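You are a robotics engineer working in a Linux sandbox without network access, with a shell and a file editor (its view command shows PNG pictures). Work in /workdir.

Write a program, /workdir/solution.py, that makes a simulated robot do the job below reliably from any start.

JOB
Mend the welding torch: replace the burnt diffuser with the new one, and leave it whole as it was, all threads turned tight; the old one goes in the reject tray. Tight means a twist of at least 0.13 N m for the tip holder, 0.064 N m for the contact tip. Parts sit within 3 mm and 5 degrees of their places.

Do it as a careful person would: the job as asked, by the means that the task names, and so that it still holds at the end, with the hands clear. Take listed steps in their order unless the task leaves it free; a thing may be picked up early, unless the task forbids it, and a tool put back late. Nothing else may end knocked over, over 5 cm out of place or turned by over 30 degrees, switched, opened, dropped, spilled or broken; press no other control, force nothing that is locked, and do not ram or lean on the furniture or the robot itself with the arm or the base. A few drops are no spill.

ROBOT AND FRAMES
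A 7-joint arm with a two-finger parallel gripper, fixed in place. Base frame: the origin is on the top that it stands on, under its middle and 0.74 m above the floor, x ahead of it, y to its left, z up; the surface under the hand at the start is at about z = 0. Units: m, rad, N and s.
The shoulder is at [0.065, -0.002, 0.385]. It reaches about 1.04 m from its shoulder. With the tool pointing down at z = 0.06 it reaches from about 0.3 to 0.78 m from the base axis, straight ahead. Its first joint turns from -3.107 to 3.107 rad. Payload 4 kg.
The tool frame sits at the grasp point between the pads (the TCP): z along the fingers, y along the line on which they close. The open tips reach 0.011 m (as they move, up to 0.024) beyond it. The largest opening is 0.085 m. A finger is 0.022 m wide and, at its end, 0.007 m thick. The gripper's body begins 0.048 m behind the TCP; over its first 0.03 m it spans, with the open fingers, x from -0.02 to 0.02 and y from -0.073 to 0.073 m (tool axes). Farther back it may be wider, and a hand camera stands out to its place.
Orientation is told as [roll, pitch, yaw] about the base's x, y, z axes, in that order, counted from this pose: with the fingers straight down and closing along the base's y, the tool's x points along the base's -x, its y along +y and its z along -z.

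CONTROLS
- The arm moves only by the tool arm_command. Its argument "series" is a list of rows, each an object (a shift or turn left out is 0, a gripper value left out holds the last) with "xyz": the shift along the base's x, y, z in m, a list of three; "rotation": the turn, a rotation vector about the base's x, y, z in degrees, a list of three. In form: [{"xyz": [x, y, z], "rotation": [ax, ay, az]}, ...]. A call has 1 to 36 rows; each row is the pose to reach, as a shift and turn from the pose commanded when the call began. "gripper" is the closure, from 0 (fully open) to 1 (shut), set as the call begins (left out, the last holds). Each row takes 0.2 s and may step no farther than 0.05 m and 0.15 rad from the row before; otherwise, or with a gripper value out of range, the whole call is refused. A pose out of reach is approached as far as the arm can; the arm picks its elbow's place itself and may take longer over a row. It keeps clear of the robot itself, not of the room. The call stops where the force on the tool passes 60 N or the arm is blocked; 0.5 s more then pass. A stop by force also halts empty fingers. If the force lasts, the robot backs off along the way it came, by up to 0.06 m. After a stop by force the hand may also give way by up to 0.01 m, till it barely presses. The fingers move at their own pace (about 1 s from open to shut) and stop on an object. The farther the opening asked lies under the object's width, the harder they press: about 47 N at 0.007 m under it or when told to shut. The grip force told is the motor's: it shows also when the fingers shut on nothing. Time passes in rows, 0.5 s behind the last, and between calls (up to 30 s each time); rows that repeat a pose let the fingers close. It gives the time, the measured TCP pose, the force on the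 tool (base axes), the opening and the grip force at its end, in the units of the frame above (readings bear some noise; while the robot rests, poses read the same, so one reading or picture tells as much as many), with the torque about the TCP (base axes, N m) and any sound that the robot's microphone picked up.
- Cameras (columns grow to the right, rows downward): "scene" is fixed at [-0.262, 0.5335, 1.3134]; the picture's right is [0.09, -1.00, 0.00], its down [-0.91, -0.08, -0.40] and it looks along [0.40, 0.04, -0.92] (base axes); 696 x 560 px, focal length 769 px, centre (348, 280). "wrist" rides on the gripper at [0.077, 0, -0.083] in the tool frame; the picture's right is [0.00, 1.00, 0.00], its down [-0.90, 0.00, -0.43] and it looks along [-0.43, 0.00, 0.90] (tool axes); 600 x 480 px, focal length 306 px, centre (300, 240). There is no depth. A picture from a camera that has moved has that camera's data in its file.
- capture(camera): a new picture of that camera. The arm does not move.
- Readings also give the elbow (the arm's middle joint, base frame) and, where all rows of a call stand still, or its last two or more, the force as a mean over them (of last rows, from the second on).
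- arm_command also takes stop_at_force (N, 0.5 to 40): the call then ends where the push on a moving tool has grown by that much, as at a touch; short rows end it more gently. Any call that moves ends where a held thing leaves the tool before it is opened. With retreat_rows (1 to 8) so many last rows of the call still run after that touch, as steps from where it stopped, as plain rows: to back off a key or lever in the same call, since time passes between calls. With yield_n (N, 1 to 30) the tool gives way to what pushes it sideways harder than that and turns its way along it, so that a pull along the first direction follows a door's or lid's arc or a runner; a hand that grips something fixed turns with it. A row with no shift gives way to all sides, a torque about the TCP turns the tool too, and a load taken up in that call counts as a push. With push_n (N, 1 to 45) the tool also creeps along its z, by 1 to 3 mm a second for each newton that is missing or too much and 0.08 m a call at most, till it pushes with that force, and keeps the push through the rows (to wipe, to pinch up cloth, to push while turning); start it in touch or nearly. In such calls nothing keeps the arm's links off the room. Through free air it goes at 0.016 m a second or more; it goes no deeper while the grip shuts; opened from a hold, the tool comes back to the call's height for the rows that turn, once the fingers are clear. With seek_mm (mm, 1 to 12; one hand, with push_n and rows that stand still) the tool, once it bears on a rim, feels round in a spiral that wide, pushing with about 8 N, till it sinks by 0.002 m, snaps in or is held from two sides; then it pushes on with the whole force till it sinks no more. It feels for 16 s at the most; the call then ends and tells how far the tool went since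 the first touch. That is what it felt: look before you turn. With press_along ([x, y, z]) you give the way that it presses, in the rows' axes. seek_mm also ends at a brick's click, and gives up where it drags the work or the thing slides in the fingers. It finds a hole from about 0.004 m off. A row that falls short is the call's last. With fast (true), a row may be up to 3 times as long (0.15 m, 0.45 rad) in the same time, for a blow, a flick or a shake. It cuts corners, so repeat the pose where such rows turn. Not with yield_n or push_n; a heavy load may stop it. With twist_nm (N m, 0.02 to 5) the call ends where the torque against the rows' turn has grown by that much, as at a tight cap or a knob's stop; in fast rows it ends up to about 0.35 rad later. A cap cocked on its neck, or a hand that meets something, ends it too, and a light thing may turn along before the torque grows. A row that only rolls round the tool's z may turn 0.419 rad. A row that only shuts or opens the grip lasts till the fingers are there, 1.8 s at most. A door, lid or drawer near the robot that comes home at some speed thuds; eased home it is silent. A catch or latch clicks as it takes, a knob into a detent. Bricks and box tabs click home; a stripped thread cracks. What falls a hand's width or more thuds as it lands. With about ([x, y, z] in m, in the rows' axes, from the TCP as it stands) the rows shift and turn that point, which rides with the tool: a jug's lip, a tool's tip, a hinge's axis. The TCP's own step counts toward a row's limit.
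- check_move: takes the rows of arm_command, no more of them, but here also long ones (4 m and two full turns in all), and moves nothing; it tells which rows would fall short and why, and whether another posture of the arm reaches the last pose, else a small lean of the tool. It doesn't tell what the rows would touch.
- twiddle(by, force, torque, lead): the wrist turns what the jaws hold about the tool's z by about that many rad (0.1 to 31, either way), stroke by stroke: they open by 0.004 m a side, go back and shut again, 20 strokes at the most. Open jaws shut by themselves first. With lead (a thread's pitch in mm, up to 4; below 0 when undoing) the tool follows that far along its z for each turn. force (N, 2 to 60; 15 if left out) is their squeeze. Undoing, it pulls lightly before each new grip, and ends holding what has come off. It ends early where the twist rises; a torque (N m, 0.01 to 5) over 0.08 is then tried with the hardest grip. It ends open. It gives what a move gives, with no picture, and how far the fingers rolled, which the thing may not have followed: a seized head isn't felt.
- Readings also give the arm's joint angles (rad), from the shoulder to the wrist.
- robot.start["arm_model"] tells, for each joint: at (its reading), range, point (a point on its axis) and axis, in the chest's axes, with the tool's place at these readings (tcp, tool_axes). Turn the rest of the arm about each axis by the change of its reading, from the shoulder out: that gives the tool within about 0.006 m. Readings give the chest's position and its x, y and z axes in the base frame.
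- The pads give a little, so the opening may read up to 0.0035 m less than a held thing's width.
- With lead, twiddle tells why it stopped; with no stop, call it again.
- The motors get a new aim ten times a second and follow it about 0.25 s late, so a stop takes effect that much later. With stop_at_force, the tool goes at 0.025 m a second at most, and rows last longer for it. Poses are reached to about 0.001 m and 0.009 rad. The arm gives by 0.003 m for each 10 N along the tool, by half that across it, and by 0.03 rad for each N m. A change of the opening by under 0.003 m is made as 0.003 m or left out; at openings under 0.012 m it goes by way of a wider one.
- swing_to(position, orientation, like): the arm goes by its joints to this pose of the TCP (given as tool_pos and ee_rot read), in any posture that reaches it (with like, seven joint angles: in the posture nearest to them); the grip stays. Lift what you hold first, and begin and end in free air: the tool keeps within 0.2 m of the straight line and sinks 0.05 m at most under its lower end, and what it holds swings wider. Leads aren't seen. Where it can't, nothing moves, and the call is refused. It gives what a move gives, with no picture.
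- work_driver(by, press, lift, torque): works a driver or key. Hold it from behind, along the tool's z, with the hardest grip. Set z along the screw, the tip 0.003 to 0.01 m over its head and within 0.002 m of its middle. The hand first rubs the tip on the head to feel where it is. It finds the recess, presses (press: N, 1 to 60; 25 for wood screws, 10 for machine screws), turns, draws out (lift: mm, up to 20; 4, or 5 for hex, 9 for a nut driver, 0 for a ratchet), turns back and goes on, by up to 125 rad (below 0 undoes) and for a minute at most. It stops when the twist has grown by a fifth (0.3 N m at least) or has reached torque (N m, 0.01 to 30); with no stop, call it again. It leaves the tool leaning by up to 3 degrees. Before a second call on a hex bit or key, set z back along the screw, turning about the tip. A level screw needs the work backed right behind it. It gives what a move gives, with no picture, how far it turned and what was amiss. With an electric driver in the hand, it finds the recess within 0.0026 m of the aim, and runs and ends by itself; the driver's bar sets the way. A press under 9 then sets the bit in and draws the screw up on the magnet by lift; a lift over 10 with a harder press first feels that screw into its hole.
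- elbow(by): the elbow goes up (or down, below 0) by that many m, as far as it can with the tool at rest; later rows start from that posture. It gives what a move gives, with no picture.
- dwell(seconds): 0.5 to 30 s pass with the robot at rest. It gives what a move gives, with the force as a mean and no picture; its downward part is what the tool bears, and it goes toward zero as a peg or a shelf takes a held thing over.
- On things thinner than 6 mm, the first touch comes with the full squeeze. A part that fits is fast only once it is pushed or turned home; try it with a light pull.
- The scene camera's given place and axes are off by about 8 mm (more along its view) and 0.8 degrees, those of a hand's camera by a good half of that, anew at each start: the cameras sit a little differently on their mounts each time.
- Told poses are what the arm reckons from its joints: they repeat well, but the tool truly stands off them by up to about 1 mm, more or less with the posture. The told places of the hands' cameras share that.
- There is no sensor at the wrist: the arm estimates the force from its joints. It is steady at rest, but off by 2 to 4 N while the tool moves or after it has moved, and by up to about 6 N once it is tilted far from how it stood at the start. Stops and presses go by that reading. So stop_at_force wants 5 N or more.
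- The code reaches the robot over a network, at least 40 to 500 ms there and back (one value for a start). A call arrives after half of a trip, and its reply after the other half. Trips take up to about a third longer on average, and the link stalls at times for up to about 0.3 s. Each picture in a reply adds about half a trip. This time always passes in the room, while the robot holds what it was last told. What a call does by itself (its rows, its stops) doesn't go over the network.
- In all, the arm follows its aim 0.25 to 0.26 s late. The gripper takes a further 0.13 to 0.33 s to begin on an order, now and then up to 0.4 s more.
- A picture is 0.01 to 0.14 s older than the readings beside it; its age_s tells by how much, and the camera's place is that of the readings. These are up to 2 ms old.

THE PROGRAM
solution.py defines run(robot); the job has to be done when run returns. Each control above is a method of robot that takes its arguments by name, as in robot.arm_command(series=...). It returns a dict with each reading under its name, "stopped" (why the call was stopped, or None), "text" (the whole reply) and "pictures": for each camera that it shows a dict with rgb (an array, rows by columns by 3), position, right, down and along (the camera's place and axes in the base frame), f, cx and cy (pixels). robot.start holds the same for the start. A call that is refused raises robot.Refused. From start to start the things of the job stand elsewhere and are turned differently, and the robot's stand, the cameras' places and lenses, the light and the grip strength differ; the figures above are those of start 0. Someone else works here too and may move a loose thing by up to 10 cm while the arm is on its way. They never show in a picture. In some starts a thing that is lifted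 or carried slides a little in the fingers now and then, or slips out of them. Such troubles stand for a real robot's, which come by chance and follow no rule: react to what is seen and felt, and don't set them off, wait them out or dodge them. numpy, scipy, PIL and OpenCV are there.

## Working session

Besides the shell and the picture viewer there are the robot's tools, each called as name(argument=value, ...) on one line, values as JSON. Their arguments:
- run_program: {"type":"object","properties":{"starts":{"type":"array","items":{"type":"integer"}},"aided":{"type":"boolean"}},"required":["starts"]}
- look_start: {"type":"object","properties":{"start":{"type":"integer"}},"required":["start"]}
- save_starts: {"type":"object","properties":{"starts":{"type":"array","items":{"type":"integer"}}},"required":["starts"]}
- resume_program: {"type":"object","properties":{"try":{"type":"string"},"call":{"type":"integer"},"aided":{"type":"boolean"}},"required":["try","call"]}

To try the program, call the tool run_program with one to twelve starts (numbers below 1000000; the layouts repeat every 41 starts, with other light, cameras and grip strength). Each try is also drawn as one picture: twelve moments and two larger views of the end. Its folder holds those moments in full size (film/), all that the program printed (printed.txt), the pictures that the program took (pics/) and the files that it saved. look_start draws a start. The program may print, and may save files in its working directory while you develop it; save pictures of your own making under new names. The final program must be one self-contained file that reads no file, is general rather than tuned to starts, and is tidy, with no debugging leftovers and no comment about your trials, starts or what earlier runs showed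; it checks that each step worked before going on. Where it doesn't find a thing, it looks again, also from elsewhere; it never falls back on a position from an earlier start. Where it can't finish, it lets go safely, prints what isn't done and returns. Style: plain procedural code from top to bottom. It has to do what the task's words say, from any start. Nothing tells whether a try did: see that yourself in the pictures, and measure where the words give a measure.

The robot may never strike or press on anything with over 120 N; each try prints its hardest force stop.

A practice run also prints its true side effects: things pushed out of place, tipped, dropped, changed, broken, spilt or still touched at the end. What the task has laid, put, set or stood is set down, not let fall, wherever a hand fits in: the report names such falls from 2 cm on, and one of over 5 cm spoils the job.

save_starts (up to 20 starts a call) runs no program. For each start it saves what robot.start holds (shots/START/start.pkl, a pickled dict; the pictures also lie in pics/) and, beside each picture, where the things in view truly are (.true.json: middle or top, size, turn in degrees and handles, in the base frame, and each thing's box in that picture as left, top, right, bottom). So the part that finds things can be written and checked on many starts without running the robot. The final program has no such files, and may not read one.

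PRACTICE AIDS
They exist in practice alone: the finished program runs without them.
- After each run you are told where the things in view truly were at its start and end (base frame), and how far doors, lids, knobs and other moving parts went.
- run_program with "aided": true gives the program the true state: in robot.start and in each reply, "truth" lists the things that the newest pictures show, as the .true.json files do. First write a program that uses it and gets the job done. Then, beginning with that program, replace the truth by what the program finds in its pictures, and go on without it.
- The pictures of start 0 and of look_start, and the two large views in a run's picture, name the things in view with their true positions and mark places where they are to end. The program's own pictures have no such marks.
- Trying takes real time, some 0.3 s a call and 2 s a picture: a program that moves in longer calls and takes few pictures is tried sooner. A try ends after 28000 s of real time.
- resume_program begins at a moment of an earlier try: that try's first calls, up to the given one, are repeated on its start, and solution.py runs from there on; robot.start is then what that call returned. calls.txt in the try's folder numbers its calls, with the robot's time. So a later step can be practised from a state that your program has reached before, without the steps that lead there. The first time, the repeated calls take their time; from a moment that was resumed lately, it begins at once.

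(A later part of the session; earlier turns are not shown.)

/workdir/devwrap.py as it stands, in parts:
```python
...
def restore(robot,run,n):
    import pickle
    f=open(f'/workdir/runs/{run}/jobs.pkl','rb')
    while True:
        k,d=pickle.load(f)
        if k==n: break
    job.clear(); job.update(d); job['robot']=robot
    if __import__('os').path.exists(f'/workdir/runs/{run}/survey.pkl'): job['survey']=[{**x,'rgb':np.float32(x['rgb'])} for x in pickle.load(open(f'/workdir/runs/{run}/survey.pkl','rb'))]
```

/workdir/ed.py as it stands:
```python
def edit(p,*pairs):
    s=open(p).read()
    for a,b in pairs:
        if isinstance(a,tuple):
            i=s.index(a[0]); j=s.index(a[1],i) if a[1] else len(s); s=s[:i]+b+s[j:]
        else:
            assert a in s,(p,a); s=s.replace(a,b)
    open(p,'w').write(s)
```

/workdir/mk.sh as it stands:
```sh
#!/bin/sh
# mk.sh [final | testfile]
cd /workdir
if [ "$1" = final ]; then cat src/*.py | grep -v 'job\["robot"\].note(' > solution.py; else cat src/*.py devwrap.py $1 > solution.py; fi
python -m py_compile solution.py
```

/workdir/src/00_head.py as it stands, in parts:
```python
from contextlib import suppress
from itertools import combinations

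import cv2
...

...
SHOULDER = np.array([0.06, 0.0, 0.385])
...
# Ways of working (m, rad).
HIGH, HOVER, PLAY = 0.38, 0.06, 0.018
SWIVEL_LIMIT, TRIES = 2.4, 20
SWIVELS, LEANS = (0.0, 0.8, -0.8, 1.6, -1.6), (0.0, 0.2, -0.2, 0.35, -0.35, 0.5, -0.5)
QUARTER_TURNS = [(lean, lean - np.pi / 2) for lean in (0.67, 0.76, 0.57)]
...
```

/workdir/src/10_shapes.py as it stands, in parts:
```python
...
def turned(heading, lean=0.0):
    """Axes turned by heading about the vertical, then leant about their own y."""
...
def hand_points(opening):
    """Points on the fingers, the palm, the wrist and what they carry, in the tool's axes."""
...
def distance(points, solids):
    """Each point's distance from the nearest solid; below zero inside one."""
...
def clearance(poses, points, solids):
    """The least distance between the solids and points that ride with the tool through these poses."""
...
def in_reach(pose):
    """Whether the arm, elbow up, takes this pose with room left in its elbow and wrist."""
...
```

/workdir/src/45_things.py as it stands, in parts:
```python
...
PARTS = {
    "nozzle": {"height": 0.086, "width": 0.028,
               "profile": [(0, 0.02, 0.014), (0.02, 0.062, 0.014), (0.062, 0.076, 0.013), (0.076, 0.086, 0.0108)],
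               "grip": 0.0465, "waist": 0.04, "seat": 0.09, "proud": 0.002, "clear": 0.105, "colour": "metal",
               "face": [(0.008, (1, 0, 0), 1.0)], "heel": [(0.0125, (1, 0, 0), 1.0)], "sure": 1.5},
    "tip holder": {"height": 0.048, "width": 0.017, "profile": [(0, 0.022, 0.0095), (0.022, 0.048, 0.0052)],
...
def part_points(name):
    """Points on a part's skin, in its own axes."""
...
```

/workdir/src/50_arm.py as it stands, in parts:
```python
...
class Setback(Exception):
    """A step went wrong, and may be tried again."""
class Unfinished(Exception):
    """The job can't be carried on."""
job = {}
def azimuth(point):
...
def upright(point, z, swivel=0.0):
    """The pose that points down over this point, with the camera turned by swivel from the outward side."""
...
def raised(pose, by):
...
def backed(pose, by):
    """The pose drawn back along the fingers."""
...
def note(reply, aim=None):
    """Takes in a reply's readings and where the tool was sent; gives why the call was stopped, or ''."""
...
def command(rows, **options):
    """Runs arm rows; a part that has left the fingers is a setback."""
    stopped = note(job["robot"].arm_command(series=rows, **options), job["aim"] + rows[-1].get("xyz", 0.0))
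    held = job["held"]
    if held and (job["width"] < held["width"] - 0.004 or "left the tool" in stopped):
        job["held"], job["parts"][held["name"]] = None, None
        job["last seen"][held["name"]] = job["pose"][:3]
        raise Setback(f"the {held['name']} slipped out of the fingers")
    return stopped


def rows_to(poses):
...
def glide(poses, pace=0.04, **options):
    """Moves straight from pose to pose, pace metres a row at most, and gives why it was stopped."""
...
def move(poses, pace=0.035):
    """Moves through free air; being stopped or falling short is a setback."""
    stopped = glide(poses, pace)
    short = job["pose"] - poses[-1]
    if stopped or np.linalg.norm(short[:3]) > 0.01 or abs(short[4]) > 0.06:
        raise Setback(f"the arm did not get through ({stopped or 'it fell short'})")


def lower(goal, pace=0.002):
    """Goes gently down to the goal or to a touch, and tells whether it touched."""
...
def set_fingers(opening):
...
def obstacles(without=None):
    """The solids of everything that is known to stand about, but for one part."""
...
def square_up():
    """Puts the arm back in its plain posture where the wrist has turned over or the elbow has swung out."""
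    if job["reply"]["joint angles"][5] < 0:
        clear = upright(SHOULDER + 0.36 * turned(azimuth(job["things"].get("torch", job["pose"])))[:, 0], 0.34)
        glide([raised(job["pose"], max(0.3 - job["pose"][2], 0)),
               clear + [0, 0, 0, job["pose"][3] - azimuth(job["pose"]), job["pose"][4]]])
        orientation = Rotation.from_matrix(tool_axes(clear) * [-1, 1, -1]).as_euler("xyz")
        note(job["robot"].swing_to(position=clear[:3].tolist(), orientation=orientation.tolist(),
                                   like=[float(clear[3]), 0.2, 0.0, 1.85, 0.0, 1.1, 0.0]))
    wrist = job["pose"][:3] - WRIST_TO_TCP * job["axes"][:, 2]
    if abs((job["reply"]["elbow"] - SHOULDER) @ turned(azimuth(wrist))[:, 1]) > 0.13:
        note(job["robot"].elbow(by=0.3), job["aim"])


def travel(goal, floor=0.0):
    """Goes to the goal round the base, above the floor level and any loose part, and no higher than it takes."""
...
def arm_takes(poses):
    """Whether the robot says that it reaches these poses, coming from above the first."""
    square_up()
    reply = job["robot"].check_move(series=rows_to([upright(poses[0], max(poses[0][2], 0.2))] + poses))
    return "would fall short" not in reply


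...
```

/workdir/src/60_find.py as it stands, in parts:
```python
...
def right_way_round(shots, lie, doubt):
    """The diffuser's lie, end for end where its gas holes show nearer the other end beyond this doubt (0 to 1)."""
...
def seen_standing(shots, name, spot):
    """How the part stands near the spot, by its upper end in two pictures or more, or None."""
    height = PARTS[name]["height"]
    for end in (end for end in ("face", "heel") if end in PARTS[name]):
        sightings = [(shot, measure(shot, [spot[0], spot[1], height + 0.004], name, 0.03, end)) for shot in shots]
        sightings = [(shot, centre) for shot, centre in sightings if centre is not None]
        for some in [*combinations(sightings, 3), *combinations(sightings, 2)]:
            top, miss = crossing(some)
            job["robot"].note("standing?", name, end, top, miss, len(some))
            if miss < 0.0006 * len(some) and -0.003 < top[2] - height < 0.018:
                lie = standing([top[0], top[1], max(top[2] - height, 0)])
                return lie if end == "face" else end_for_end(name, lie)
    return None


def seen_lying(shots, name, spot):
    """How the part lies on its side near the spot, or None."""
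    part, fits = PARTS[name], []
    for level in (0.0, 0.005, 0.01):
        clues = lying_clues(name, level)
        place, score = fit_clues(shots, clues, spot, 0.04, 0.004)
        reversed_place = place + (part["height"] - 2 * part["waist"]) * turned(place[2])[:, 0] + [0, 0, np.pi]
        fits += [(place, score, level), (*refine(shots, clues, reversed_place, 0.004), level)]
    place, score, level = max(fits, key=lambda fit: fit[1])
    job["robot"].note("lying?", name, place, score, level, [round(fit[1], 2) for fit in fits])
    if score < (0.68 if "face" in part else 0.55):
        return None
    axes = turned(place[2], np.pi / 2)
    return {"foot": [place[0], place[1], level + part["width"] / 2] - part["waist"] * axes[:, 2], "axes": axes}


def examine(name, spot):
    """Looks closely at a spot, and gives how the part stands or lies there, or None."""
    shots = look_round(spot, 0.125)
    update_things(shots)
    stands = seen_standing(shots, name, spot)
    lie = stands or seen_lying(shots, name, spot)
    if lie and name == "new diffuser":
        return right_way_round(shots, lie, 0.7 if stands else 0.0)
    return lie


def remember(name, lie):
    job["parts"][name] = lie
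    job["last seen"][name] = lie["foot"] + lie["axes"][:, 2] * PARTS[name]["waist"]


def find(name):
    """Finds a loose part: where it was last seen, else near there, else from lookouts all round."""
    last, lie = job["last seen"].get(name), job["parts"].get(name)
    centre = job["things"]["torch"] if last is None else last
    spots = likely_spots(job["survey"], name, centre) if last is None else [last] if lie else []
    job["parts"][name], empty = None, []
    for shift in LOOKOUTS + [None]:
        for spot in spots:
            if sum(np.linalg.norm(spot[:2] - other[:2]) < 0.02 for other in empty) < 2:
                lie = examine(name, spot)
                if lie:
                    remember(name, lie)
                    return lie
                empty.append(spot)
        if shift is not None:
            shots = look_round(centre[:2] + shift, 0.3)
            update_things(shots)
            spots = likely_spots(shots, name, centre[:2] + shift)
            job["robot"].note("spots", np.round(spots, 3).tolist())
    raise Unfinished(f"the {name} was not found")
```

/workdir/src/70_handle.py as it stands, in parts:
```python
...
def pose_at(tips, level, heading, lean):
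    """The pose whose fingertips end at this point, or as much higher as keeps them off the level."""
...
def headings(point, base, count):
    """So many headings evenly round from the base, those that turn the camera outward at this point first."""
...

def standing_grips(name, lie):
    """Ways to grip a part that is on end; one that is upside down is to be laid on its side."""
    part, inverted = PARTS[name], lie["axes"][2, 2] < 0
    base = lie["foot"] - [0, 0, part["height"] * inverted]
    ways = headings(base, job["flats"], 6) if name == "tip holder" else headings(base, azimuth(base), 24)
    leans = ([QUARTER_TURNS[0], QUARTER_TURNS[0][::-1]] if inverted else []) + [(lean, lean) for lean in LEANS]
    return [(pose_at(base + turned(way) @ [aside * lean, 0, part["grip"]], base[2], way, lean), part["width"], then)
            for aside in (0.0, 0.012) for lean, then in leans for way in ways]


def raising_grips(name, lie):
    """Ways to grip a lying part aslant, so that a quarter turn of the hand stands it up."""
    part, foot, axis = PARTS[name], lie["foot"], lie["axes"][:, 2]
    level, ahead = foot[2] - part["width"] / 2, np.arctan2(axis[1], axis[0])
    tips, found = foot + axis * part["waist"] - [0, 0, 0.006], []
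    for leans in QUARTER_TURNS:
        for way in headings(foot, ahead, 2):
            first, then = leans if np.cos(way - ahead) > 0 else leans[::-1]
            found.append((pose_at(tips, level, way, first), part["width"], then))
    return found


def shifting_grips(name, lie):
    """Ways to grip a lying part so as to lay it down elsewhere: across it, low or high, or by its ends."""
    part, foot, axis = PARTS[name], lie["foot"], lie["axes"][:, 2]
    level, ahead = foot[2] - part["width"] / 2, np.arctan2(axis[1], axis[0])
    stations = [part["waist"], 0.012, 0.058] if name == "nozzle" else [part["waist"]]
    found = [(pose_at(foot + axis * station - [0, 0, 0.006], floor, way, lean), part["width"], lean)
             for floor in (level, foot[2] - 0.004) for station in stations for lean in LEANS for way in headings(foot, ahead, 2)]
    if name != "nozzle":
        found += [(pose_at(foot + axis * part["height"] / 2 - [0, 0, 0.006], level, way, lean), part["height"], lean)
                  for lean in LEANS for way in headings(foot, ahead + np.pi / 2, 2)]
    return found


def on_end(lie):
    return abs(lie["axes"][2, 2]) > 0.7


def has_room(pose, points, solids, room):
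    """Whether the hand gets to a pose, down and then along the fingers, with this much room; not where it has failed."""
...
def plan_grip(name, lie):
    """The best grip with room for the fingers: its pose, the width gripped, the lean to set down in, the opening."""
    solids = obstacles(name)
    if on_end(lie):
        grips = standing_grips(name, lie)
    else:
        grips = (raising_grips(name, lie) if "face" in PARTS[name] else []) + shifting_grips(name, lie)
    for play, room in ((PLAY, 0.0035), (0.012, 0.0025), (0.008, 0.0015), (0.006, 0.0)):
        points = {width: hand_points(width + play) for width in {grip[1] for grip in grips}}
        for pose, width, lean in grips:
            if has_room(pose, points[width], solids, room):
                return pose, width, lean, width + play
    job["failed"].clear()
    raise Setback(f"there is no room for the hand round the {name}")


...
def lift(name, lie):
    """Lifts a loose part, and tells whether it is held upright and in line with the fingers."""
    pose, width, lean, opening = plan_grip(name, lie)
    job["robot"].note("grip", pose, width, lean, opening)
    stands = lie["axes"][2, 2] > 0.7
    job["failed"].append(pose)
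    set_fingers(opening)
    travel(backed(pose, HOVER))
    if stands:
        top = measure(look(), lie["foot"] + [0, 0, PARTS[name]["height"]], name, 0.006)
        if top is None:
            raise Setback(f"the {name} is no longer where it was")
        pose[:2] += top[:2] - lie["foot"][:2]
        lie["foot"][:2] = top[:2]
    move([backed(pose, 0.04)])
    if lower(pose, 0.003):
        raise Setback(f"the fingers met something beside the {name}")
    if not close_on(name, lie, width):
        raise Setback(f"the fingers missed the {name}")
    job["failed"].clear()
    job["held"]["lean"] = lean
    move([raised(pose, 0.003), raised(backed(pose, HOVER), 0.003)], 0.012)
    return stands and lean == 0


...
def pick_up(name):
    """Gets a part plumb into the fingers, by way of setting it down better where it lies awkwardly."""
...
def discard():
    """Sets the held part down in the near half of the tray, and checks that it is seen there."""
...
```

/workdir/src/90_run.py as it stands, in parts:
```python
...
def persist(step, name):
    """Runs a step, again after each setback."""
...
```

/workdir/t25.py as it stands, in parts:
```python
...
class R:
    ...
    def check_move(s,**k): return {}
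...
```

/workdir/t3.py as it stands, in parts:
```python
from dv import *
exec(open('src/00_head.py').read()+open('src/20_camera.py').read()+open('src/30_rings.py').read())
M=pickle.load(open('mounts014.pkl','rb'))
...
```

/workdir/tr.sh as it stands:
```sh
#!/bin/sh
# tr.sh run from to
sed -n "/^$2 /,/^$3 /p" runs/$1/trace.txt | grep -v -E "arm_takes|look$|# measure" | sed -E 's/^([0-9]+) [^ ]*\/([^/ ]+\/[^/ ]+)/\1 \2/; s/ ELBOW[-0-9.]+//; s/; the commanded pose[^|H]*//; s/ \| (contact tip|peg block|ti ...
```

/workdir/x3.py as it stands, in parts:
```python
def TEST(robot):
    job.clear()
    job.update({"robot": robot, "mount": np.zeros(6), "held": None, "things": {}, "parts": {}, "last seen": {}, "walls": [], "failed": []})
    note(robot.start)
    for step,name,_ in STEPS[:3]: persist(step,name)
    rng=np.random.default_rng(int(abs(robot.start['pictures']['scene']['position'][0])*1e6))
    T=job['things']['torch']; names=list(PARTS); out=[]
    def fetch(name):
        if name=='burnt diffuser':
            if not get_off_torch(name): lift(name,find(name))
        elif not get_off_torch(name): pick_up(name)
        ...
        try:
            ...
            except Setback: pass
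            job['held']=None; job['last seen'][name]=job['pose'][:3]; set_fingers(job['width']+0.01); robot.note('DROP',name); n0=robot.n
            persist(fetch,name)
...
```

```bash
cd /workdir && python - <<'E'
from ed import edit
edit('src/00_head.py',('(0.0, 0.2, -0.2, 0.35, -0.35, 0.5, -0.5)','(0.0, 0.2, -0.2, 0.35, -0.35, 0.5, -0.5, 0.7, -0.7, 0.9, -0.9)'))
edit('src/45_things.py',('"heel": [(0.0125,','"heel": [(0.011,'))
edit('src/50_arm.py',
('''        job["last seen"][held["name"]] = job["pose"][:3]
''','''        job["last seen"][held["name"]] = job["pose"][:3]
        job["fallen"].add(held["name"])
'''),
('''    short = job["pose"] - poses[-1]
''','''    short = job["pose"] - poses[-1]
    job["knocks"] += bool(stopped)
    if stopped and job["knocks"] > 3:
        raise Unfinished("the arm keeps running into something")
'''),
('''    reply = job["robot"].check_move(series=rows_to([upright(poses[0], max(poses[0][2], 0.2))] + poses))
''','''    out = min(np.linalg.norm(poses[0][:2] - SHOULDER[:2]), 0.62) * turned(azimuth(poses[0]))[:, 0]
    reply = job["robot"].check_move(series=rows_to([upright(SHOULDER + out, max(poses[0][2], 0.2))] + poses))
'''))
edit('src/60_find.py',
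('''def seen_lying(shots, name, spot):
    """How the part lies on its side near the spot, or None."""''','''def seen_lying(shots, name, spot, bar):
    """How the part lies on its side near the spot, or None where its clues agree by less than the bar."""'''),
('    if score < (0.68 if "face" in part else 0.55):','    if score < bar:'),
('''def examine(name, spot):
    """Looks closely at a spot, and gives how the part stands or lies there, or None."""''','''def examine(name, spot, again):
    """Looks closely at a spot, and gives how the part stands or lies there, or None; a second look asks for less."""'''),
('''seen_lying(shots, name, spot)
    if lie and name == "new diffuser":
        return right_way_round(shots, lie, 0.7 if stands else 0.0)''','''seen_lying(shots, name, spot, (0.68 if "face" in PARTS[name] else 0.55) - 0.07 * again)
    if lie and name == "new diffuser" and (name in job["fallen"] or not stands):
        return right_way_round(shots, lie, 0.4 if stands else 0.0)'''),
('''            if sum(np.linalg.norm(spot[:2] - other[:2]) < 0.02 for other in empty) < 2:
                lie = examine(name, spot)
''','''            looks = sum(np.linalg.norm(spot[:2] - other[:2]) < 0.02 for other in empty)
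            if looks < 2:
                lie = examine(name, spot, looks > 0)
'''))
edit('src/70_handle.py',
('''    if name != "nozzle":
        found +=''','''    if "diffuser" in name:
        found +='''),
('''    """The best grip with room for the fingers: its pose, the width gripped, the lean to set down in, the opening."""''',
'''    """The best grip with room for the fingers (pose, width gripped, lean to set down in, opening), or None."""'''),
(', (0.008, 0.0015), (0.006, 0.0)):',', (0.008, 0.0015)):'),
('''    job["failed"].clear()
    raise Setback(f"there is no room for the hand round the {name}")
''','''    return None


def plan_push(name, lie):
    """The first and last pose of a push with the shut fingertips that leaves a part more room or nearer, or None."""
    skin, axis = lie["foot"] + part_points(name) @ lie["axes"].T, lie["axes"][:, 2]
    middle, level = skin.mean(0), skin[:, 2].min()
    points, others, solids = hand_points(0.0), obstacles(name), obstacles()

    def room(shift):
        return distance(skin + shift + [0, 0, 0.002], others).min()

    def ease(way):
        return min(room(PUSH * way), 0.04) - max(np.linalg.norm((middle + PUSH * way - SHOULDER)[:2]) - 0.7, 0)

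    ways = [turned(heading)[:, 0] for heading in headings(middle, np.arctan2(axis[1], axis[0]), 8)]
    ways = [way for way in ways if min(room(by * way) for by in np.linspace(0, PUSH, 7)) > min(room(0.0), 0) - 0.002]
    for way in sorted(ways, key=ease, reverse=True):
        behind = middle - way * ((middle - skin) @ way).max()
        sides = headings(middle, np.arctan2(way[1], way[0]), 4)
        for lean, heading, floor, gap in product(LEANS, sides, (level, level + 0.01), (0.016, 0.025, 0.035)):
            first = pose_at((behind - gap * way) * [1, 1, 0], floor, heading, lean)
            last = first + [*(way * (PUSH + gap - 0.01)), 0, 0]
            if (in_reach(last) and clearance(np.linspace(first, last, 7), points, others) > 0.002
                    and has_room(first, points, solids, 0.002)):
                return first, last
    return None


def push_clear(name, lie):
    """Pushes a part that the fingers can't get round a little way along the bench, where that can be done."""
    push = plan_push(name, lie)
    job["robot"].note("push", push)
    job["failed"].clear()
    if push:
        set_fingers(0.0)
        travel(backed(push[0], HOVER))
        if not lower(push[0], 0.003):
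            glide([push[1]], 0.003, stop_at_force=8)
            job["last seen"][name] = job["last seen"][name] + (job["pose"] - push[0])[:3] * 0.8
        move([backed(job["pose"], HOVER)], 0.012)
'''),
('''    pose, width, lean, opening = plan_grip(name, lie)
''','''    grip = plan_grip(name, lie) if len(job["failed"]) < 3 else None
    if grip is None:
        push_clear(name, lie)
        raise Setback(f"the fingers could not get round the {name}")
    pose, width, lean, opening = grip
'''))
edit('src/00_head.py',('import combinations','import combinations, product'),('HIGH, HOVER, PLAY = 0.38, 0.06, 0.018','HIGH, HOVER, PLAY, PUSH = 0.38, 0.06, 0.018, 0.06'))
edit('src/90_run.py',('"walls": [], "failed": []})','"walls": [], "failed": [], "fallen": set(), "knocks": 0})'))
edit('x3.py',('"failed": []})','"failed": [], "fallen": set(), "knocks": 0})'),("job['held']=None; job['last","job['fallen'].add(name); job['held']=None; job['last"))
edit('devwrap.py',("job.clear(); job.update(d);","job.clear(); job.update({'fallen':set(PARTS),'knocks':0}); job.update(d);"))
E
cat > x5.py <<'E'

def TEST(robot):
    import pickle
    for l in open('/workdir/cases.txt'):
        run,n,name=l.strip().split(' ',2); restore(robot,run,int(n))
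        if abs(job['reply']['t']-robot.start['t'])<8 and np.allclose(job['reply']['tool_pos'],robot.start['tool_pos'],atol=0.003): break
    else: print('no case'); return
    note(robot.start); job['held']=None; job['parts'][name]=None; job['failed'].clear(); job['fallen'].add(name)
    if name not in job['last seen'] or np.linalg.norm(job['last seen'][name][:2]-job['pose'][:2])>0.1: job['last seen'][name]=job['pose'][:3]
    def fetch(name):
        if name=='burnt diffuser': lift(name,find(name)); discard()
        else: pick_up(name)
    try: persist(fetch,name); print('OK',name,np.round(job['held']['foot'],3) if job['held'] else '')
    except Unfinished as e: print('FAIL',name,e)
E
cat > cases.txt <<'E'
023_start18 718 new diffuser
023_start34 366 nozzle
023_start20 152 tip holder
023_start34 950 tip holder
023_start18 345 nozzle
023_start25 81 burnt diffuser
023_start17 144 burnt diffuser
E
./mk.sh x5.py; ./tr.sh 023_start34 359 370 150
```

```text
359 TEST/set_fingers t612 p[0.4545,-0.3207,0.2654] r[0,0,2.46] w0.0375 g0 F[0,0,-0] heard: thud | torch nozzle [0.591,-0.544,0.019] y148 t85
   # DROP nozzle
360 grip_on_torch/set_fingers t613 p[0.4545,-0.3207,0.2652] r[0,0,2.46] w0.0456 g0 F[0,0,0] | torch nozzle [0.66,-0.597,0.014] y145 t90
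361 grip_on_torch/travel t616 p[0.417,-0.2476,0.2305] r[-0,-0,2.53] w0.0456 g0 F[-1,1,0] | torch nozzle [0.669,-0.603,0.014] y145 t90
362 get_off_torch/grip_on_torch t617 p[0.4171,-0.2481,0.2099] r[-0,-0,2.54] w0.0456 g0 F[0,1,-0]
363 grip_on_torch/lower t621 p[0.4168,-0.2473,0.1598] r[0,0.01,2.54] w0.0456 g0 F[-1,1,0]
364 close_on/set_fingers t622 p[0.4168,-0.2473,0.1599] r[0,0.01,2.54] w0.0207 g0 F[-1,1,0]
365 back_off/set_fingers t624 p[0.4168,-0.2473,0.1599] r[0,0.01,2.54] w0.0288 g0 F[-1,1,0]
366 get_off_torch/back_off t626 p[0.4169,-0.2474,0.2299] r[-0,0,2.54] w0.0288 g0 F[-1,1,-0]
368 look_round/travel t630 p[0.4538,-0.3206,0.2998] r[0,0,-2.43] w0.0288 g0 F[0,1,-0]
369 look_round/look | burnt diffuser [0.594,-0.408,0.014] y51 t90
```

resume_program(try="023_start20", call=152, aided=true)

```text
start 20: the program ran to its end; ended at 502 s after 81 calls; force stops 0; side effects: tn holder is still touched; picture: runs/025_start20/film.png
truly, at the start (base frame, m): new diffuser middle [0.315, 0.394, 0.009], turned -136.0 degrees; contact tip middle [0.37, 0.27, 0.161], turned -180.0 degrees; torch nozzle middle [0.37, 0.27, 0.133], turned 180.0 degrees; scrap top [0.62, 0.28, 0.004], turned 180.0 degrees; torch leaflet middle [0.42, 0.056, 0.133], turned 176.0 degrees
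truly, at the end (base frame, m): insulating ring middle [0.37, 0.27, 0.109], turned -180.0 degrees; new diffuser middle [0.315, 0.394, 0.009], turned -136.0 degrees; tip holder middle [0.346, 0.235, 0.325], turned 178.0 degrees; contact tip middle [0.326, 0.236, 0.322], turned 178.0 degrees; torch nozzle middle [0.45, 0.37, 0.043], turned -177.0 degrees; burnt diffuser middle [0.37, 0.27, 0.12], turned -180.0 degrees; scrap top [0.62, 0.28, 0.004], turned 180.0 degrees; torch leaflet middle [0.42, 0.056, 0.133], turned 176.0 degrees; peg block middle [0.2, 0.33, 0.01], turned 180.0 degrees; tip block middle [0.16, 0.23, 0.007], turned 180.0 degrees; reject tray middle [0.62, 0.28, 0.015], turned 180.0 degrees
[62] FAIL tip holder it kept going wrong
```

```bash
cd /workdir && ./tr.sh 025_start20 1 64 220 | grep -v -E "look_round" | head -50
```

```text
   # spots [[0.452, 0.342, 0], [0.452, 0.374, 0], [0.42, 0.338, 0]]
   # lying? tip holder [ 0.4525  0.3414 -3.0202] 0.7461 0.0 [0.75, 0.55, 0.54, 0.53, 0.52, 0.5]
   # push (array([ 0.47842209,  0.33981701,  0.02701693, -1.44944138,  0.2       ]), array([ 0.41290748,  0.33182723,  0.02701693, -1.44944138,  0.2       ]))
20 push_clear/set_fingers t427 p[0.4518,0.3412,0.1447] r[-0,-0,2.46] w0.0 g34 F[-1,1,0]
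21 push_clear/travel t429 p[0.4794,0.3277,0.086] r[-0,-0.2,1.69] w0.0 g35 F[-3,3,3]
22 push_clear/lower t434 p[0.4781,0.3403,0.0266] r[0,-0.2,1.69] w0.0 g34 F[-2,1,2]
23 lift/push_clear t440 p[0.4129,0.3318,0.0272] r[0,-0.21,1.69] w0.0 g35 F[0,1,1] | tip holder [0.39,0.334,0.01] y-174 t98
24 lift/push_clear t442 p[0.4142,0.3196,0.0862] r[-0,-0.21,1.7] w0.0 g35 F[0,1,-0] | tip holder [0.389,0.334,0.01] y-174 t98
   # PRINT Setback: the fingers could not get round the tip holder.
25 back_off/set_fingers t443 p[0.4144,0.3196,0.086] r[0,-0.21,1.7] w0.008 g0 F[0,1,-0]
26 TEST/back_off t445 p[0.416,0.3057,0.1542] r[-0,-0.21,1.7] w0.008 g0 F[-4,1,-0]
   # lying? tip holder [ 0.3942  0.3344 -3.0266] 0.8151 0.0 [0.82, 0.57, 0.64, 0.48, 0.5, 0.43]
   # grip [ 0.3745  0.3321  0.0247  0.115  -1.0008] 0.017 0.57 0.029
37 lift/set_fingers t458 p[0.4001,0.3349,0.1254] r[0,0,-0.96] w0.0288 g0 F[-1,1,0]
38 lift/travel t465 p[0.3239,0.3259,0.0914] r[-0,1,-3.03] w0.0288 g0 F[-5,1,2]
39 lift/travel t466 p[0.3243,0.3263,0.0576] r[0,1,-3.02] w0.0288 g0 F[-2,2,2]
40 pick_up/lift t467 p[0.3411,0.3281,0.046] r[0,1,-3.02] w0.0288 g0 F[-5,3,-0]
41 lift/lower t471 p[0.375,0.3318,0.0248] r[-0,1,-3.03] w0.0288 g0 F[-4,2,-1]
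42 close_on/set_fingers t472 p[0.3749,0.3319,0.025] r[-0,1,-3.04] w0.0196 g40 F[-4,2,-1] | tip holder [0.389,0.333,0.01] y-174 t98
43 pick_up/lift t474 p[0.324,0.3266,0.0601] r[-0,1,-3.02] w0.0196 g41 F[-3,1,0] HAND[-5,0,21]t98
   # PRINT Setback: it found no way there; nothing moved.
   # PRINT Setback: it found no way there; nothing moved.
   # PRINT Setback: it found no way there; nothing moved.
   # PRINT Setback: it found no way there; nothing moved.
   # PRINT Setback: it found no way there; nothing moved.
   # PRINT Setback: it found no way there; nothing moved.
   # PRINT Setback: it found no way there; nothing moved.
   # PRINT Setback: it found no way there; nothing moved.
   # PRINT Setback: it found no way there; nothing moved.
   # PRINT Setback: it found no way there; nothing moved.
   # PRINT Setback: it found no way there; nothing moved.
   # PRINT Setback: it found no way there; nothing moved.
   # PRINT Setback: it found no way there; nothing moved.
   # PRINT Setback: it found no way there; nothing moved.
   # PRINT Setback: it found no way there; nothing moved.
   # PRINT Setback: it found no way there; nothing moved.
   # PRINT Setback: it found no way there; nothing moved.
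   # PRINT Setback: it found no way there; nothing moved.
   # PRINT Setback: it found no way there; nothing moved.
   # PRINT FAIL tip holder it kept going wrong
```

```bash
cd /workdir && python - <<'E'
from ed import edit
edit('src/50_arm.py',
('''    if job["reply"]["joint angles"][5] < 0:
''','''    roll, bend = job["reply"]["joint angles"][4:6]
    if bend < 0 and abs(roll) > np.pi / 2:
'''),
('''        glide([raised(job["pose"], max(0.3 - job["pose"][2], 0)),
               clear + [0, 0, 0, job["pose"][3] - azimuth(job["pose"]), job["pose"][4]]])
''','''        swivel = job["pose"][3] - azimuth(job["pose"])
        glide([raised(job["pose"], max(0.3 - job["pose"][2], 0)), upright(clear, clear[2], swivel)])
'''))
E
./mk.sh x5.py
```

```text
(no output)
```

resume_program(try="023_start20", call=152, aided=true)

```text
start 20: the program ran to its end; ended at 535 s after 70 calls; force stops 0; side effects: tn holder is still touched; picture: runs/026_start20/film.png
truly, at the start (base frame, m): new diffuser middle [0.315, 0.394, 0.009], turned -136.0 degrees; contact tip middle [0.37, 0.27, 0.161], turned -180.0 degrees; torch nozzle middle [0.37, 0.27, 0.133], turned 180.0 degrees; scrap top [0.62, 0.28, 0.004], turned 180.0 degrees; torch leaflet middle [0.42, 0.056, 0.133], turned 176.0 degrees
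truly, at the end (base frame, m): new diffuser middle [0.315, 0.394, 0.009], turned -136.0 degrees; tip holder middle [0.189, 0.429, 0.075], turned 73.0 degrees; contact tip middle [0.189, 0.429, 0.095], turned 73.0 degrees; torch nozzle middle [0.45, 0.37, 0.043], turned -177.0 degrees; scrap top [0.62, 0.28, 0.004], turned 180.0 degrees; peg block middle [0.2, 0.33, 0.01], turned 180.0 degrees; tip block middle [0.16, 0.23, 0.007], turned 180.0 degrees; torch leaflet middle [0.42, 0.056, 0.133], turned 176.0 degrees
[70] OK tip holder [0.    0.    0.028]
```

resume_program(try="023_start34", call=366, aided=true)

```text
start 34: the program ran to its end; ended at 978 s after 178 calls; force stops 0; side effects: tn nozzle is still touched; picture: runs/027_start34/film.png
truly, at the start (base frame, m): new diffuser middle [0.452, -0.237, 0.019], turned -79.0 degrees; contact tip middle [0.417, -0.247, 0.161], turned 135.0 degrees; torch nozzle middle [0.417, -0.247, 0.133], turned 135.0 degrees; scrap top [0.601, -0.417, 0.004], turned 135.0 degrees
truly, at the end (base frame, m): insulating ring middle [0.417, -0.247, 0.109], turned 135.0 degrees; tip holder middle [0.417, -0.027, 0.011], turned 146.0 degrees; contact tip middle [0.417, -0.027, 0.032], turned 146.0 degrees; torch nozzle middle [0.576, -0.244, 0.106], turned 125.0 degrees; burnt diffuser middle [0.594, -0.408, 0.014], turned 51.0 degrees; scrap top [0.612, -0.421, 0.004], turned 134.0 degrees; reject tray middle [0.612, -0.421, 0.015], turned 134.0 degrees; peg block middle [0.339, -0.085, 0.01], turned 135.0 degrees; torch leaflet middle [0.19, -0.421, 0.133], turned 133.0 degrees
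[178] OK nozzle [ 0.   -0.    0.07]
```

resume_program(try="023_start34", call=950, aided=true)

```text
start 34: the program ran to its end; ended at 1965 s after 178 calls; force stops 0; side effects: tn diffuser on the floor; tn holder is still touched; picture: runs/028_start34/film.png
truly, at the start (base frame, m): new diffuser middle [0.452, -0.237, 0.019], turned -79.0 degrees; contact tip middle [0.417, -0.247, 0.161], turned 135.0 degrees; torch nozzle middle [0.417, -0.247, 0.133], turned 135.0 degrees; scrap top [0.601, -0.417, 0.004], turned 135.0 degrees
truly, at the end (base frame, m): insulating ring middle [0.417, -0.247, 0.109], turned 135.0 degrees; tip holder middle [0.455, -0.107, 0.074], turned -135.0 degrees; contact tip middle [0.455, -0.107, 0.094], turned -135.0 degrees; torch nozzle middle [0.669, -0.603, 0.014], turned 145.0 degrees; burnt diffuser middle [0.594, -0.408, 0.014], turned 51.0 degrees; scrap top [0.612, -0.421, 0.004], turned 134.0 degrees; peg block middle [0.339, -0.085, 0.01], turned 135.0 degrees; tip block middle [0.24, -0.127, 0.007], turned 135.0 degrees; reject tray middle [0.612, -0.421, 0.015], turned 134.0 degrees; torch leaflet middle [0.19, -0.421, 0.133], turned 133.0 degrees
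[178] OK tip holder [-0.     0.     0.028]
```

resume_program(try="023_start18", call=718, aided=true)

```text
start 18: the program ran to its end; ended at 1254 s after 81 calls; force stops 0; side effects: tn diffuser is still touched; tn burnt was dropped, not set down; picture: runs/029_start18/film.png
truly, at the start (base frame, m): new diffuser middle [0.558, 0.145, 0.009], turned -116.0 degrees; contact tip middle [0.47, 0.22, 0.161], turned -180.0 degrees; torch nozzle middle [0.47, 0.22, 0.133], turned 180.0 degrees; scrap top [0.72, 0.23, 0.004], turned 180.0 degrees; torch leaflet middle [0.527, -0.065, 0.133], turned 167.0 degrees
truly, at the end (base frame, m): insulating ring middle [0.47, 0.22, 0.109], turned -180.0 degrees; new diffuser middle [0.251, 0.378, 0.071], turned -61.0 degrees; tip holder middle [0.391, 0.36, 0.011], turned 171.0 degrees; contact tip middle [0.391, 0.36, 0.032], turned 171.0 degrees; torch nozzle middle [0.376, 0.409, 0.043], turned 108.0 degrees; burnt diffuser middle [0.704, 0.223, 0.013], turned -175.0 degrees; scrap top [0.721, 0.231, 0.004], turned -180.0 degrees; peg block middle [0.3, 0.28, 0.01], turned 180.0 degrees; tip block middle [0.26, 0.18, 0.007], turned 180.0 degrees
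[81] OK new diffuser [0.    0.    0.028]
```

resume_program(try="023_start18", call=345, aided=true)

```text
start 18: the program ran to its end; ended at 765 s after 79 calls; force stops 0; side effects: tn nozzle is still touched; picture: runs/030_start18/film.png
truly, at the start (base frame, m): new diffuser middle [0.558, 0.145, 0.009], turned -116.0 degrees; contact tip middle [0.47, 0.22, 0.161], turned -180.0 degrees; torch nozzle middle [0.47, 0.22, 0.133], turned 180.0 degrees; scrap top [0.72, 0.23, 0.004], turned 180.0 degrees; torch leaflet middle [0.527, -0.065, 0.133], turned 167.0 degrees
truly, at the end (base frame, m): insulating ring middle [0.47, 0.22, 0.109], turned -180.0 degrees; new diffuser middle [0.514, 0.099, 0.009], turned 113.0 degrees; tip holder middle [0.391, 0.36, 0.011], turned 171.0 degrees; contact tip middle [0.391, 0.36, 0.032], turned 171.0 degrees; torch nozzle middle [0.349, 0.499, 0.106], turned 124.0 degrees; peg block middle [0.3, 0.28, 0.01], turned 180.0 degrees; tip block middle [0.26, 0.18, 0.007], turned 180.0 degrees
[79] OK nozzle [-0.    0.    0.07]
```

resume_program(try="023_start25", call=81, aided=true)

```text
start 25: the program ran to its end; ended at 554 s after 107 calls; force stops 0; side effects: none; picture: runs/031_start25/film.png
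truly, at the start (base frame, m): new diffuser middle [0.011, 0.631, 0.009], turned -122.0 degrees; contact tip middle [0.18, 0.52, 0.161], turned -90.0 degrees; torch nozzle middle [0.18, 0.52, 0.133], turned -90.0 degrees; scrap top [0.17, 0.77, 0.004], turned -90.0 degrees; peg block middle [0.12, 0.35, 0.01], turned -90.0 degrees
truly, at the end (base frame, m): new diffuser middle [0.011, 0.631, 0.009], turned -122.0 degrees; tip holder middle [0.06, 0.461, 0.011], turned 120.0 degrees; contact tip middle [0.06, 0.461, 0.032], turned 120.0 degrees; torch nozzle middle [0.24, 0.4, 0.043], turned -101.0 degrees; burnt diffuser middle [0.167, 0.748, 0.014], turned -8.0 degrees; scrap top [0.17, 0.77, 0.004], turned -90.0 degrees; reject tray middle [0.17, 0.77, 0.015], turned -90.0 degrees; peg block middle [0.12, 0.35, 0.01], turned -90.0 degrees; torch leaflet middle [0.436, 0.407, 0.133], turned -90.0 degrees
[107] OK burnt diffuser
```

resume_program(try="023_start17", call=144, aided=true)

```text
start 17: the program ran to its end; ended at 1168 s after 234 calls; force stops 0; side effects: tn burnt was dropped, not set down; picture: runs/032_start17/film.png
truly, at the start (base frame, m): new diffuser middle [0.34, 0.226, 0.009], turned -30.0 degrees; contact tip middle [0.47, 0.22, 0.161], turned -180.0 degrees; torch nozzle middle [0.47, 0.22, 0.133], turned 180.0 degrees; scrap top [0.72, 0.23, 0.004], turned 180.0 degrees
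truly, at the end (base frame, m): insulating ring middle [0.47, 0.22, 0.109], turned -180.0 degrees; new diffuser middle [0.34, 0.226, 0.009], turned -30.0 degrees; tip holder middle [0.369, 0.141, 0.011], turned 128.0 degrees; contact tip middle [0.369, 0.141, 0.032], turned 128.0 degrees; torch nozzle middle [0.41, 0.341, 0.043], turned -164.0 degrees; burnt diffuser middle [0.647, 0.221, 0.009], turned -176.0 degrees; scrap top [0.722, 0.23, 0.004], turned -180.0 degrees; reject tray middle [0.722, 0.23, 0.015], turned -180.0 degrees; torch leaflet middle [0.595, 0.014, 0.133], turned -170.0 degrees; peg block middle [0.3, 0.28, 0.01], turned 180.0 degrees; tip block middle [0.26, 0.18, 0.007], turned 180.0 degrees
[234] FAIL burnt diffuser it kept going wrong
```

```bash
cd /workdir && ./tr.sh 023_start18 585 700 200 | grep -v -E "look_round|grip_on_torch|set_fingers t.* g0 F[^|]*$" | head -30; echo; ./tr.sh 032_start17 1 120 200 | grep -v -E "look_round|back_off" | head -24
```

```text
585 TEST/set_fingers t974 p[0.7091,0.2044,0.1839] r[0,0.01,-2.84] w0.0297 g0 F[-2,-1,-1] heard: thud | burnt diffuser [0.807,0.038,0.016] y-49 t10
   # DROP burnt diffuser
592 get_off_torch/back_off t988 p[0.4705,0.2195,0.2093] r[0,0,-2.65] w0.0207 g0 F[-2,-1,-1]
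   # spots [[0.813, 0.024, 0], [0.505, 0.356, 0], [0.665, 0.436, 0], [0.393, 0.4, 0]]
   # lying? burnt diffuser [0.8139 0.0259 5.3071] 0.7536 0.0 [0.72, 0.75, 0.62, 0.63, 0.49, 0.49]
   # PRINT Setback: there is no room for the hand round the burnt diffuser.
652 TEST/back_off t1022 p[0.7444,0.0639,0.1947] r[-0,0,1.83] w0.0288 g0 F[0,-0,-1]
   # lying? burnt diffuser [0.8127 0.0261 2.4211] 0.7545 0.0 [0.75, 0.75, 0.66, 0.67, 0.48, 0.48]
   # grip [0.8042 0.0336 0.0287 2.4211 0.5   ] 0.02 0.5 0.038
668 lift/travel t1037 p[0.7826,0.0531,0.0818] r[0,-0.5,-0.72] w0.0375 g0 F[-3,-3,-2]
669 fetch/lift t1038 p[0.7896,0.0458,0.0635] r[0,-0.51,-0.72] w0.0375 g0 F[-2,-2,-0]
670 lift/lower t1042 p[0.8044,0.0334,0.0286] r[0,-0.5,-0.72] w0.0375 g0 F[-3,-2,0]
671 close_on/set_fingers t1044 p[0.8044,0.0336,0.0287] r[0,-0.5,-0.72] w0.0193 g36 F[-3,-2,0] | burnt diffuser [0.813,0.026,0.009] y-56 t0
672 fetch/lift t1046 p[0.7826,0.0523,0.0847] r[0,-0.51,-0.72] w0.0193 g36 F[-2,-2,-0] HAND[0,0,23]t1
683 discard/travel t1062 p[0.7013,0.2228,0.0991] r[-0,0,-2.81] w0.0193 g36 F[-1,-1,-0] HAND[0,0,22]t28
   # tray 0.85902625 0.79910713
685 set_down/travel t1064 p[0.7013,0.2229,0.0992] r[-0,0,-2.81] w0.0193 g36 F[-2,-2,-0] HAND[0,0,22]t28
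686 discard/set_down t1066 p[0.7015,0.2229,0.0594] r[0,0,-2.81] w0.0193 g36 F[-2,-1,-2] HAND[0,0,22]t29
687 set_down/lower t1069 p[0.702,0.2228,0.0389] r[-0,-0,-2.81] w0.0193 g36 F[-1,-1,-0] STOP stopped in row 14: the force on the tool changed by as much as was askedHAND[0,0,22]t28
688 set_down/lower t1071 p[0.7018,0.2225,0.0389] r[-0,-0,-2.81] w0.0193 g36 F[0,-1,0] STOP stopped in row 4: the force on the tool changed by as much as was askedHAND[-1,0,22]t28
689 let_go/set_fingers t1072 p[0.7018,0.2225,0.0388] r[-0,-0,-2.81] w0.0375 g0 F[0,-1,-0] | burnt diffuser [0.704,0.223,0.013] y-175 t0
690 discard/set_down t1074 p[0.701,0.2222,0.0989] r[0,0,-2.81] w0.0375 g0 F[-2,-2,-0]
   # tray 0.88095236 0.7916667
   # dark 0.99261475
696 travel/raise_elbow t1081 p[0.5315,0.0983,0.125] r[-0,0,1.95] w0.0375 g0 F[-2,-1,0]

   # spots [[0.641, 0.232, 0], [0.189, 0.612, 0], [0.505, 0.46, 0], [0.229, 0.568, 0]]
   # lying? burnt diffuser [0.6445 0.2326 4.6176] 0.7169 0.005 [0.69, 0.69, 0.72, 0.72, 0.57, 0.58]
   # push None
   # PRINT Setback: the fingers could not get round the burnt diffuser.
   # lying? burnt diffuser [0.6446 0.2334 1.5614] 0.7234 0.005 [0.71, 0.72, 0.72, 0.72, 0.58, 0.58]
   # push (array([ 0.62974968,  0.26705425,  0.04286019, -0.00940171, -0.7       ]), array([ 0.62904456,  0.19205757,  0.04286019, -0.00940171, -0.7       ]))
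31 push_clear/set_fingers t560 p[0.6449,0.2323,0.1251] r[0,0,2.13] w0.0 g45 F[2,0,-1]
32 push_clear/travel t563 p[0.5913,0.2675,0.0889] r[-0,0.7,3.12] w0.0 g44 F[2,0,-0]
33 push_clear/lower t568 p[0.6294,0.2671,0.0423] r[0,0.7,3.13] w0.0 g44 F[0,-0,2]
34 lift/push_clear t574 p[0.6289,0.1985,0.0432] r[-0,0.7,3.13] w0.0 g44 F[2,1,-0] | burnt diffuser [0.647,0.221,0.009] y-176 t0
35 lift/push_clear t576 p[0.6292,0.1919,0.0426] r[-0,0.7,3.13] w0.0 g44 F[3,1,0]
36 lift/push_clear t578 p[0.5902,0.1928,0.0887] r[0.01,0.7,3.14] w0.0 g44 F[3,0,-0]
   # PRINT Setback: the fingers could not get round the burnt diffuser.
   # lying? burnt diffuser [0.6467 0.2226 0.4803] 0.6736 0.0 [0.59, 0.67, 0.59, 0.6, 0.47, 0.49]
   # push None
   # PRINT Setback: the fingers could not get round the burnt diffuser.
   # lying? burnt diffuser [0.6463 0.2216 4.4498] 0.6884 0.0 [0.68, 0.69, 0.62, 0.62, 0.48, 0.49]
   # push None
   # PRINT Setback: the fingers could not get round the burnt diffuser.
   # lying? burnt diffuser [0.6471 0.2227 0.5982] 0.7021 0.0 [0.67, 0.7, 0.61, 0.61, 0.53, 0.53]
   # push None
   # PRINT Setback: the fingers could not get round the burnt diffuser.
   # lying? burnt diffuser [0.6469 0.2229 0.591 ] 0.6716 0.0 [0.67, 0.67, 0.64, 0.64, 0.52, 0.52]
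   # push None
```

```bash
cd /workdir && python - <<'E'
from ed import edit
edit('src/70_handle.py',
(('def standing_grips(','def raising_grips('),'''def plain_grips(tips, level, ways, width):
    """Grips at a point, upright before leaning and centred before set aside, that leave a part lying as it did."""
    return [(pose_at(tips + aside * np.cos(lean) * turned(way)[:, 0], level, way, lean), width, lean)
            for lean in LEANS for aside in (0.0, 0.006, -0.006) for way in ways]


def standing_grips(name, lie):
    """Ways to grip a part that is on end; one that is upside down is to be laid on its side."""
    part, inverted = PARTS[name], lie["axes"][2, 2] < 0
    base = lie["foot"] - [0, 0, part["height"] * inverted]
    tips = base + [0, 0, part["grip"]]
    ways = headings(base, job["flats"], 6) if name == "tip holder" else headings(base, azimuth(base), 24)
    turns = [QUARTER_TURNS[0], QUARTER_TURNS[0][::-1]] if inverted else []
    laying = [(pose_at(tips, base[2], way, first), part["width"], then) for first, then in turns for way in ways]
    return laying + plain_grips(tips, base[2], ways, part["width"])


'''),
(('    found = [(pose_at(foot + axis * station','def on_end('),'''    found = [grip for floor in (level, foot[2] - 0.004) for station in stations
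             for grip in plain_grips(foot + axis * station - [0, 0, 0.006], floor, headings(foot, ahead, 2), part["width"])]
    middle = foot + axis * part["height"] / 2 - [0, 0, 0.006]
    if "diffuser" in name:
        found += plain_grips(middle, level, headings(foot, ahead + np.pi / 2, 2), part["height"])
    if "face" not in part:
        found += plain_grips(middle, level, headings(foot, ahead, 24), part["width"])
    return sorted(found, key=lambda grip: abs(grip[2]) > 0.55)


'''),
('''    """Ways to grip a lying part so as to lay it down elsewhere: across it, low or high, or by its ends."""''',
'''    """Ways to grip a lying part so as to lay it down elsewhere: across it, by its ends, or anyhow if it is scrap."""'''),
('''    stands = lie["axes"][2, 2] > 0.7
''',''),
('    if stands:\n','    if lie["axes"][2, 2] > 0.7:\n'),
('    return stands and lean == 0\n','    return job["held"]["axes"][2, 2] < -0.99 and abs(job["held"]["foot"][0]) < 0.003\n'))
E
./mk.sh x5.py
```

```text
(no output)
```

resume_program(try="023_start17", call=144, aided=true)

```text
start 17: the program ran to its end; ended at 563 s after 44 calls; force stops 0; side effects: none; picture: runs/033_start17/film.png
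truly, at the start (base frame, m): new diffuser middle [0.34, 0.226, 0.009], turned -30.0 degrees; contact tip middle [0.47, 0.22, 0.161], turned -180.0 degrees; torch nozzle middle [0.47, 0.22, 0.133], turned 180.0 degrees; scrap top [0.72, 0.23, 0.004], turned 180.0 degrees
truly, at the end (base frame, m): insulating ring middle [0.47, 0.22, 0.109], turned -180.0 degrees; new diffuser middle [0.34, 0.226, 0.009], turned -30.0 degrees; tip holder middle [0.369, 0.141, 0.011], turned 128.0 degrees; contact tip middle [0.369, 0.141, 0.032], turned 128.0 degrees; torch nozzle middle [0.41, 0.341, 0.043], turned -164.0 degrees; burnt diffuser middle [0.708, 0.224, 0.013], turned -151.0 degrees; scrap top [0.723, 0.23, 0.004], turned -180.0 degrees; reject tray middle [0.723, 0.23, 0.015], turned -180.0 degrees; torch leaflet middle [0.595, 0.014, 0.133], turned -170.0 degrees; peg block middle [0.3, 0.28, 0.01], turned 180.0 degrees
[44] OK burnt diffuser
```

```bash
cd /workdir && ./mk.sh
```

```text
(no output)
```

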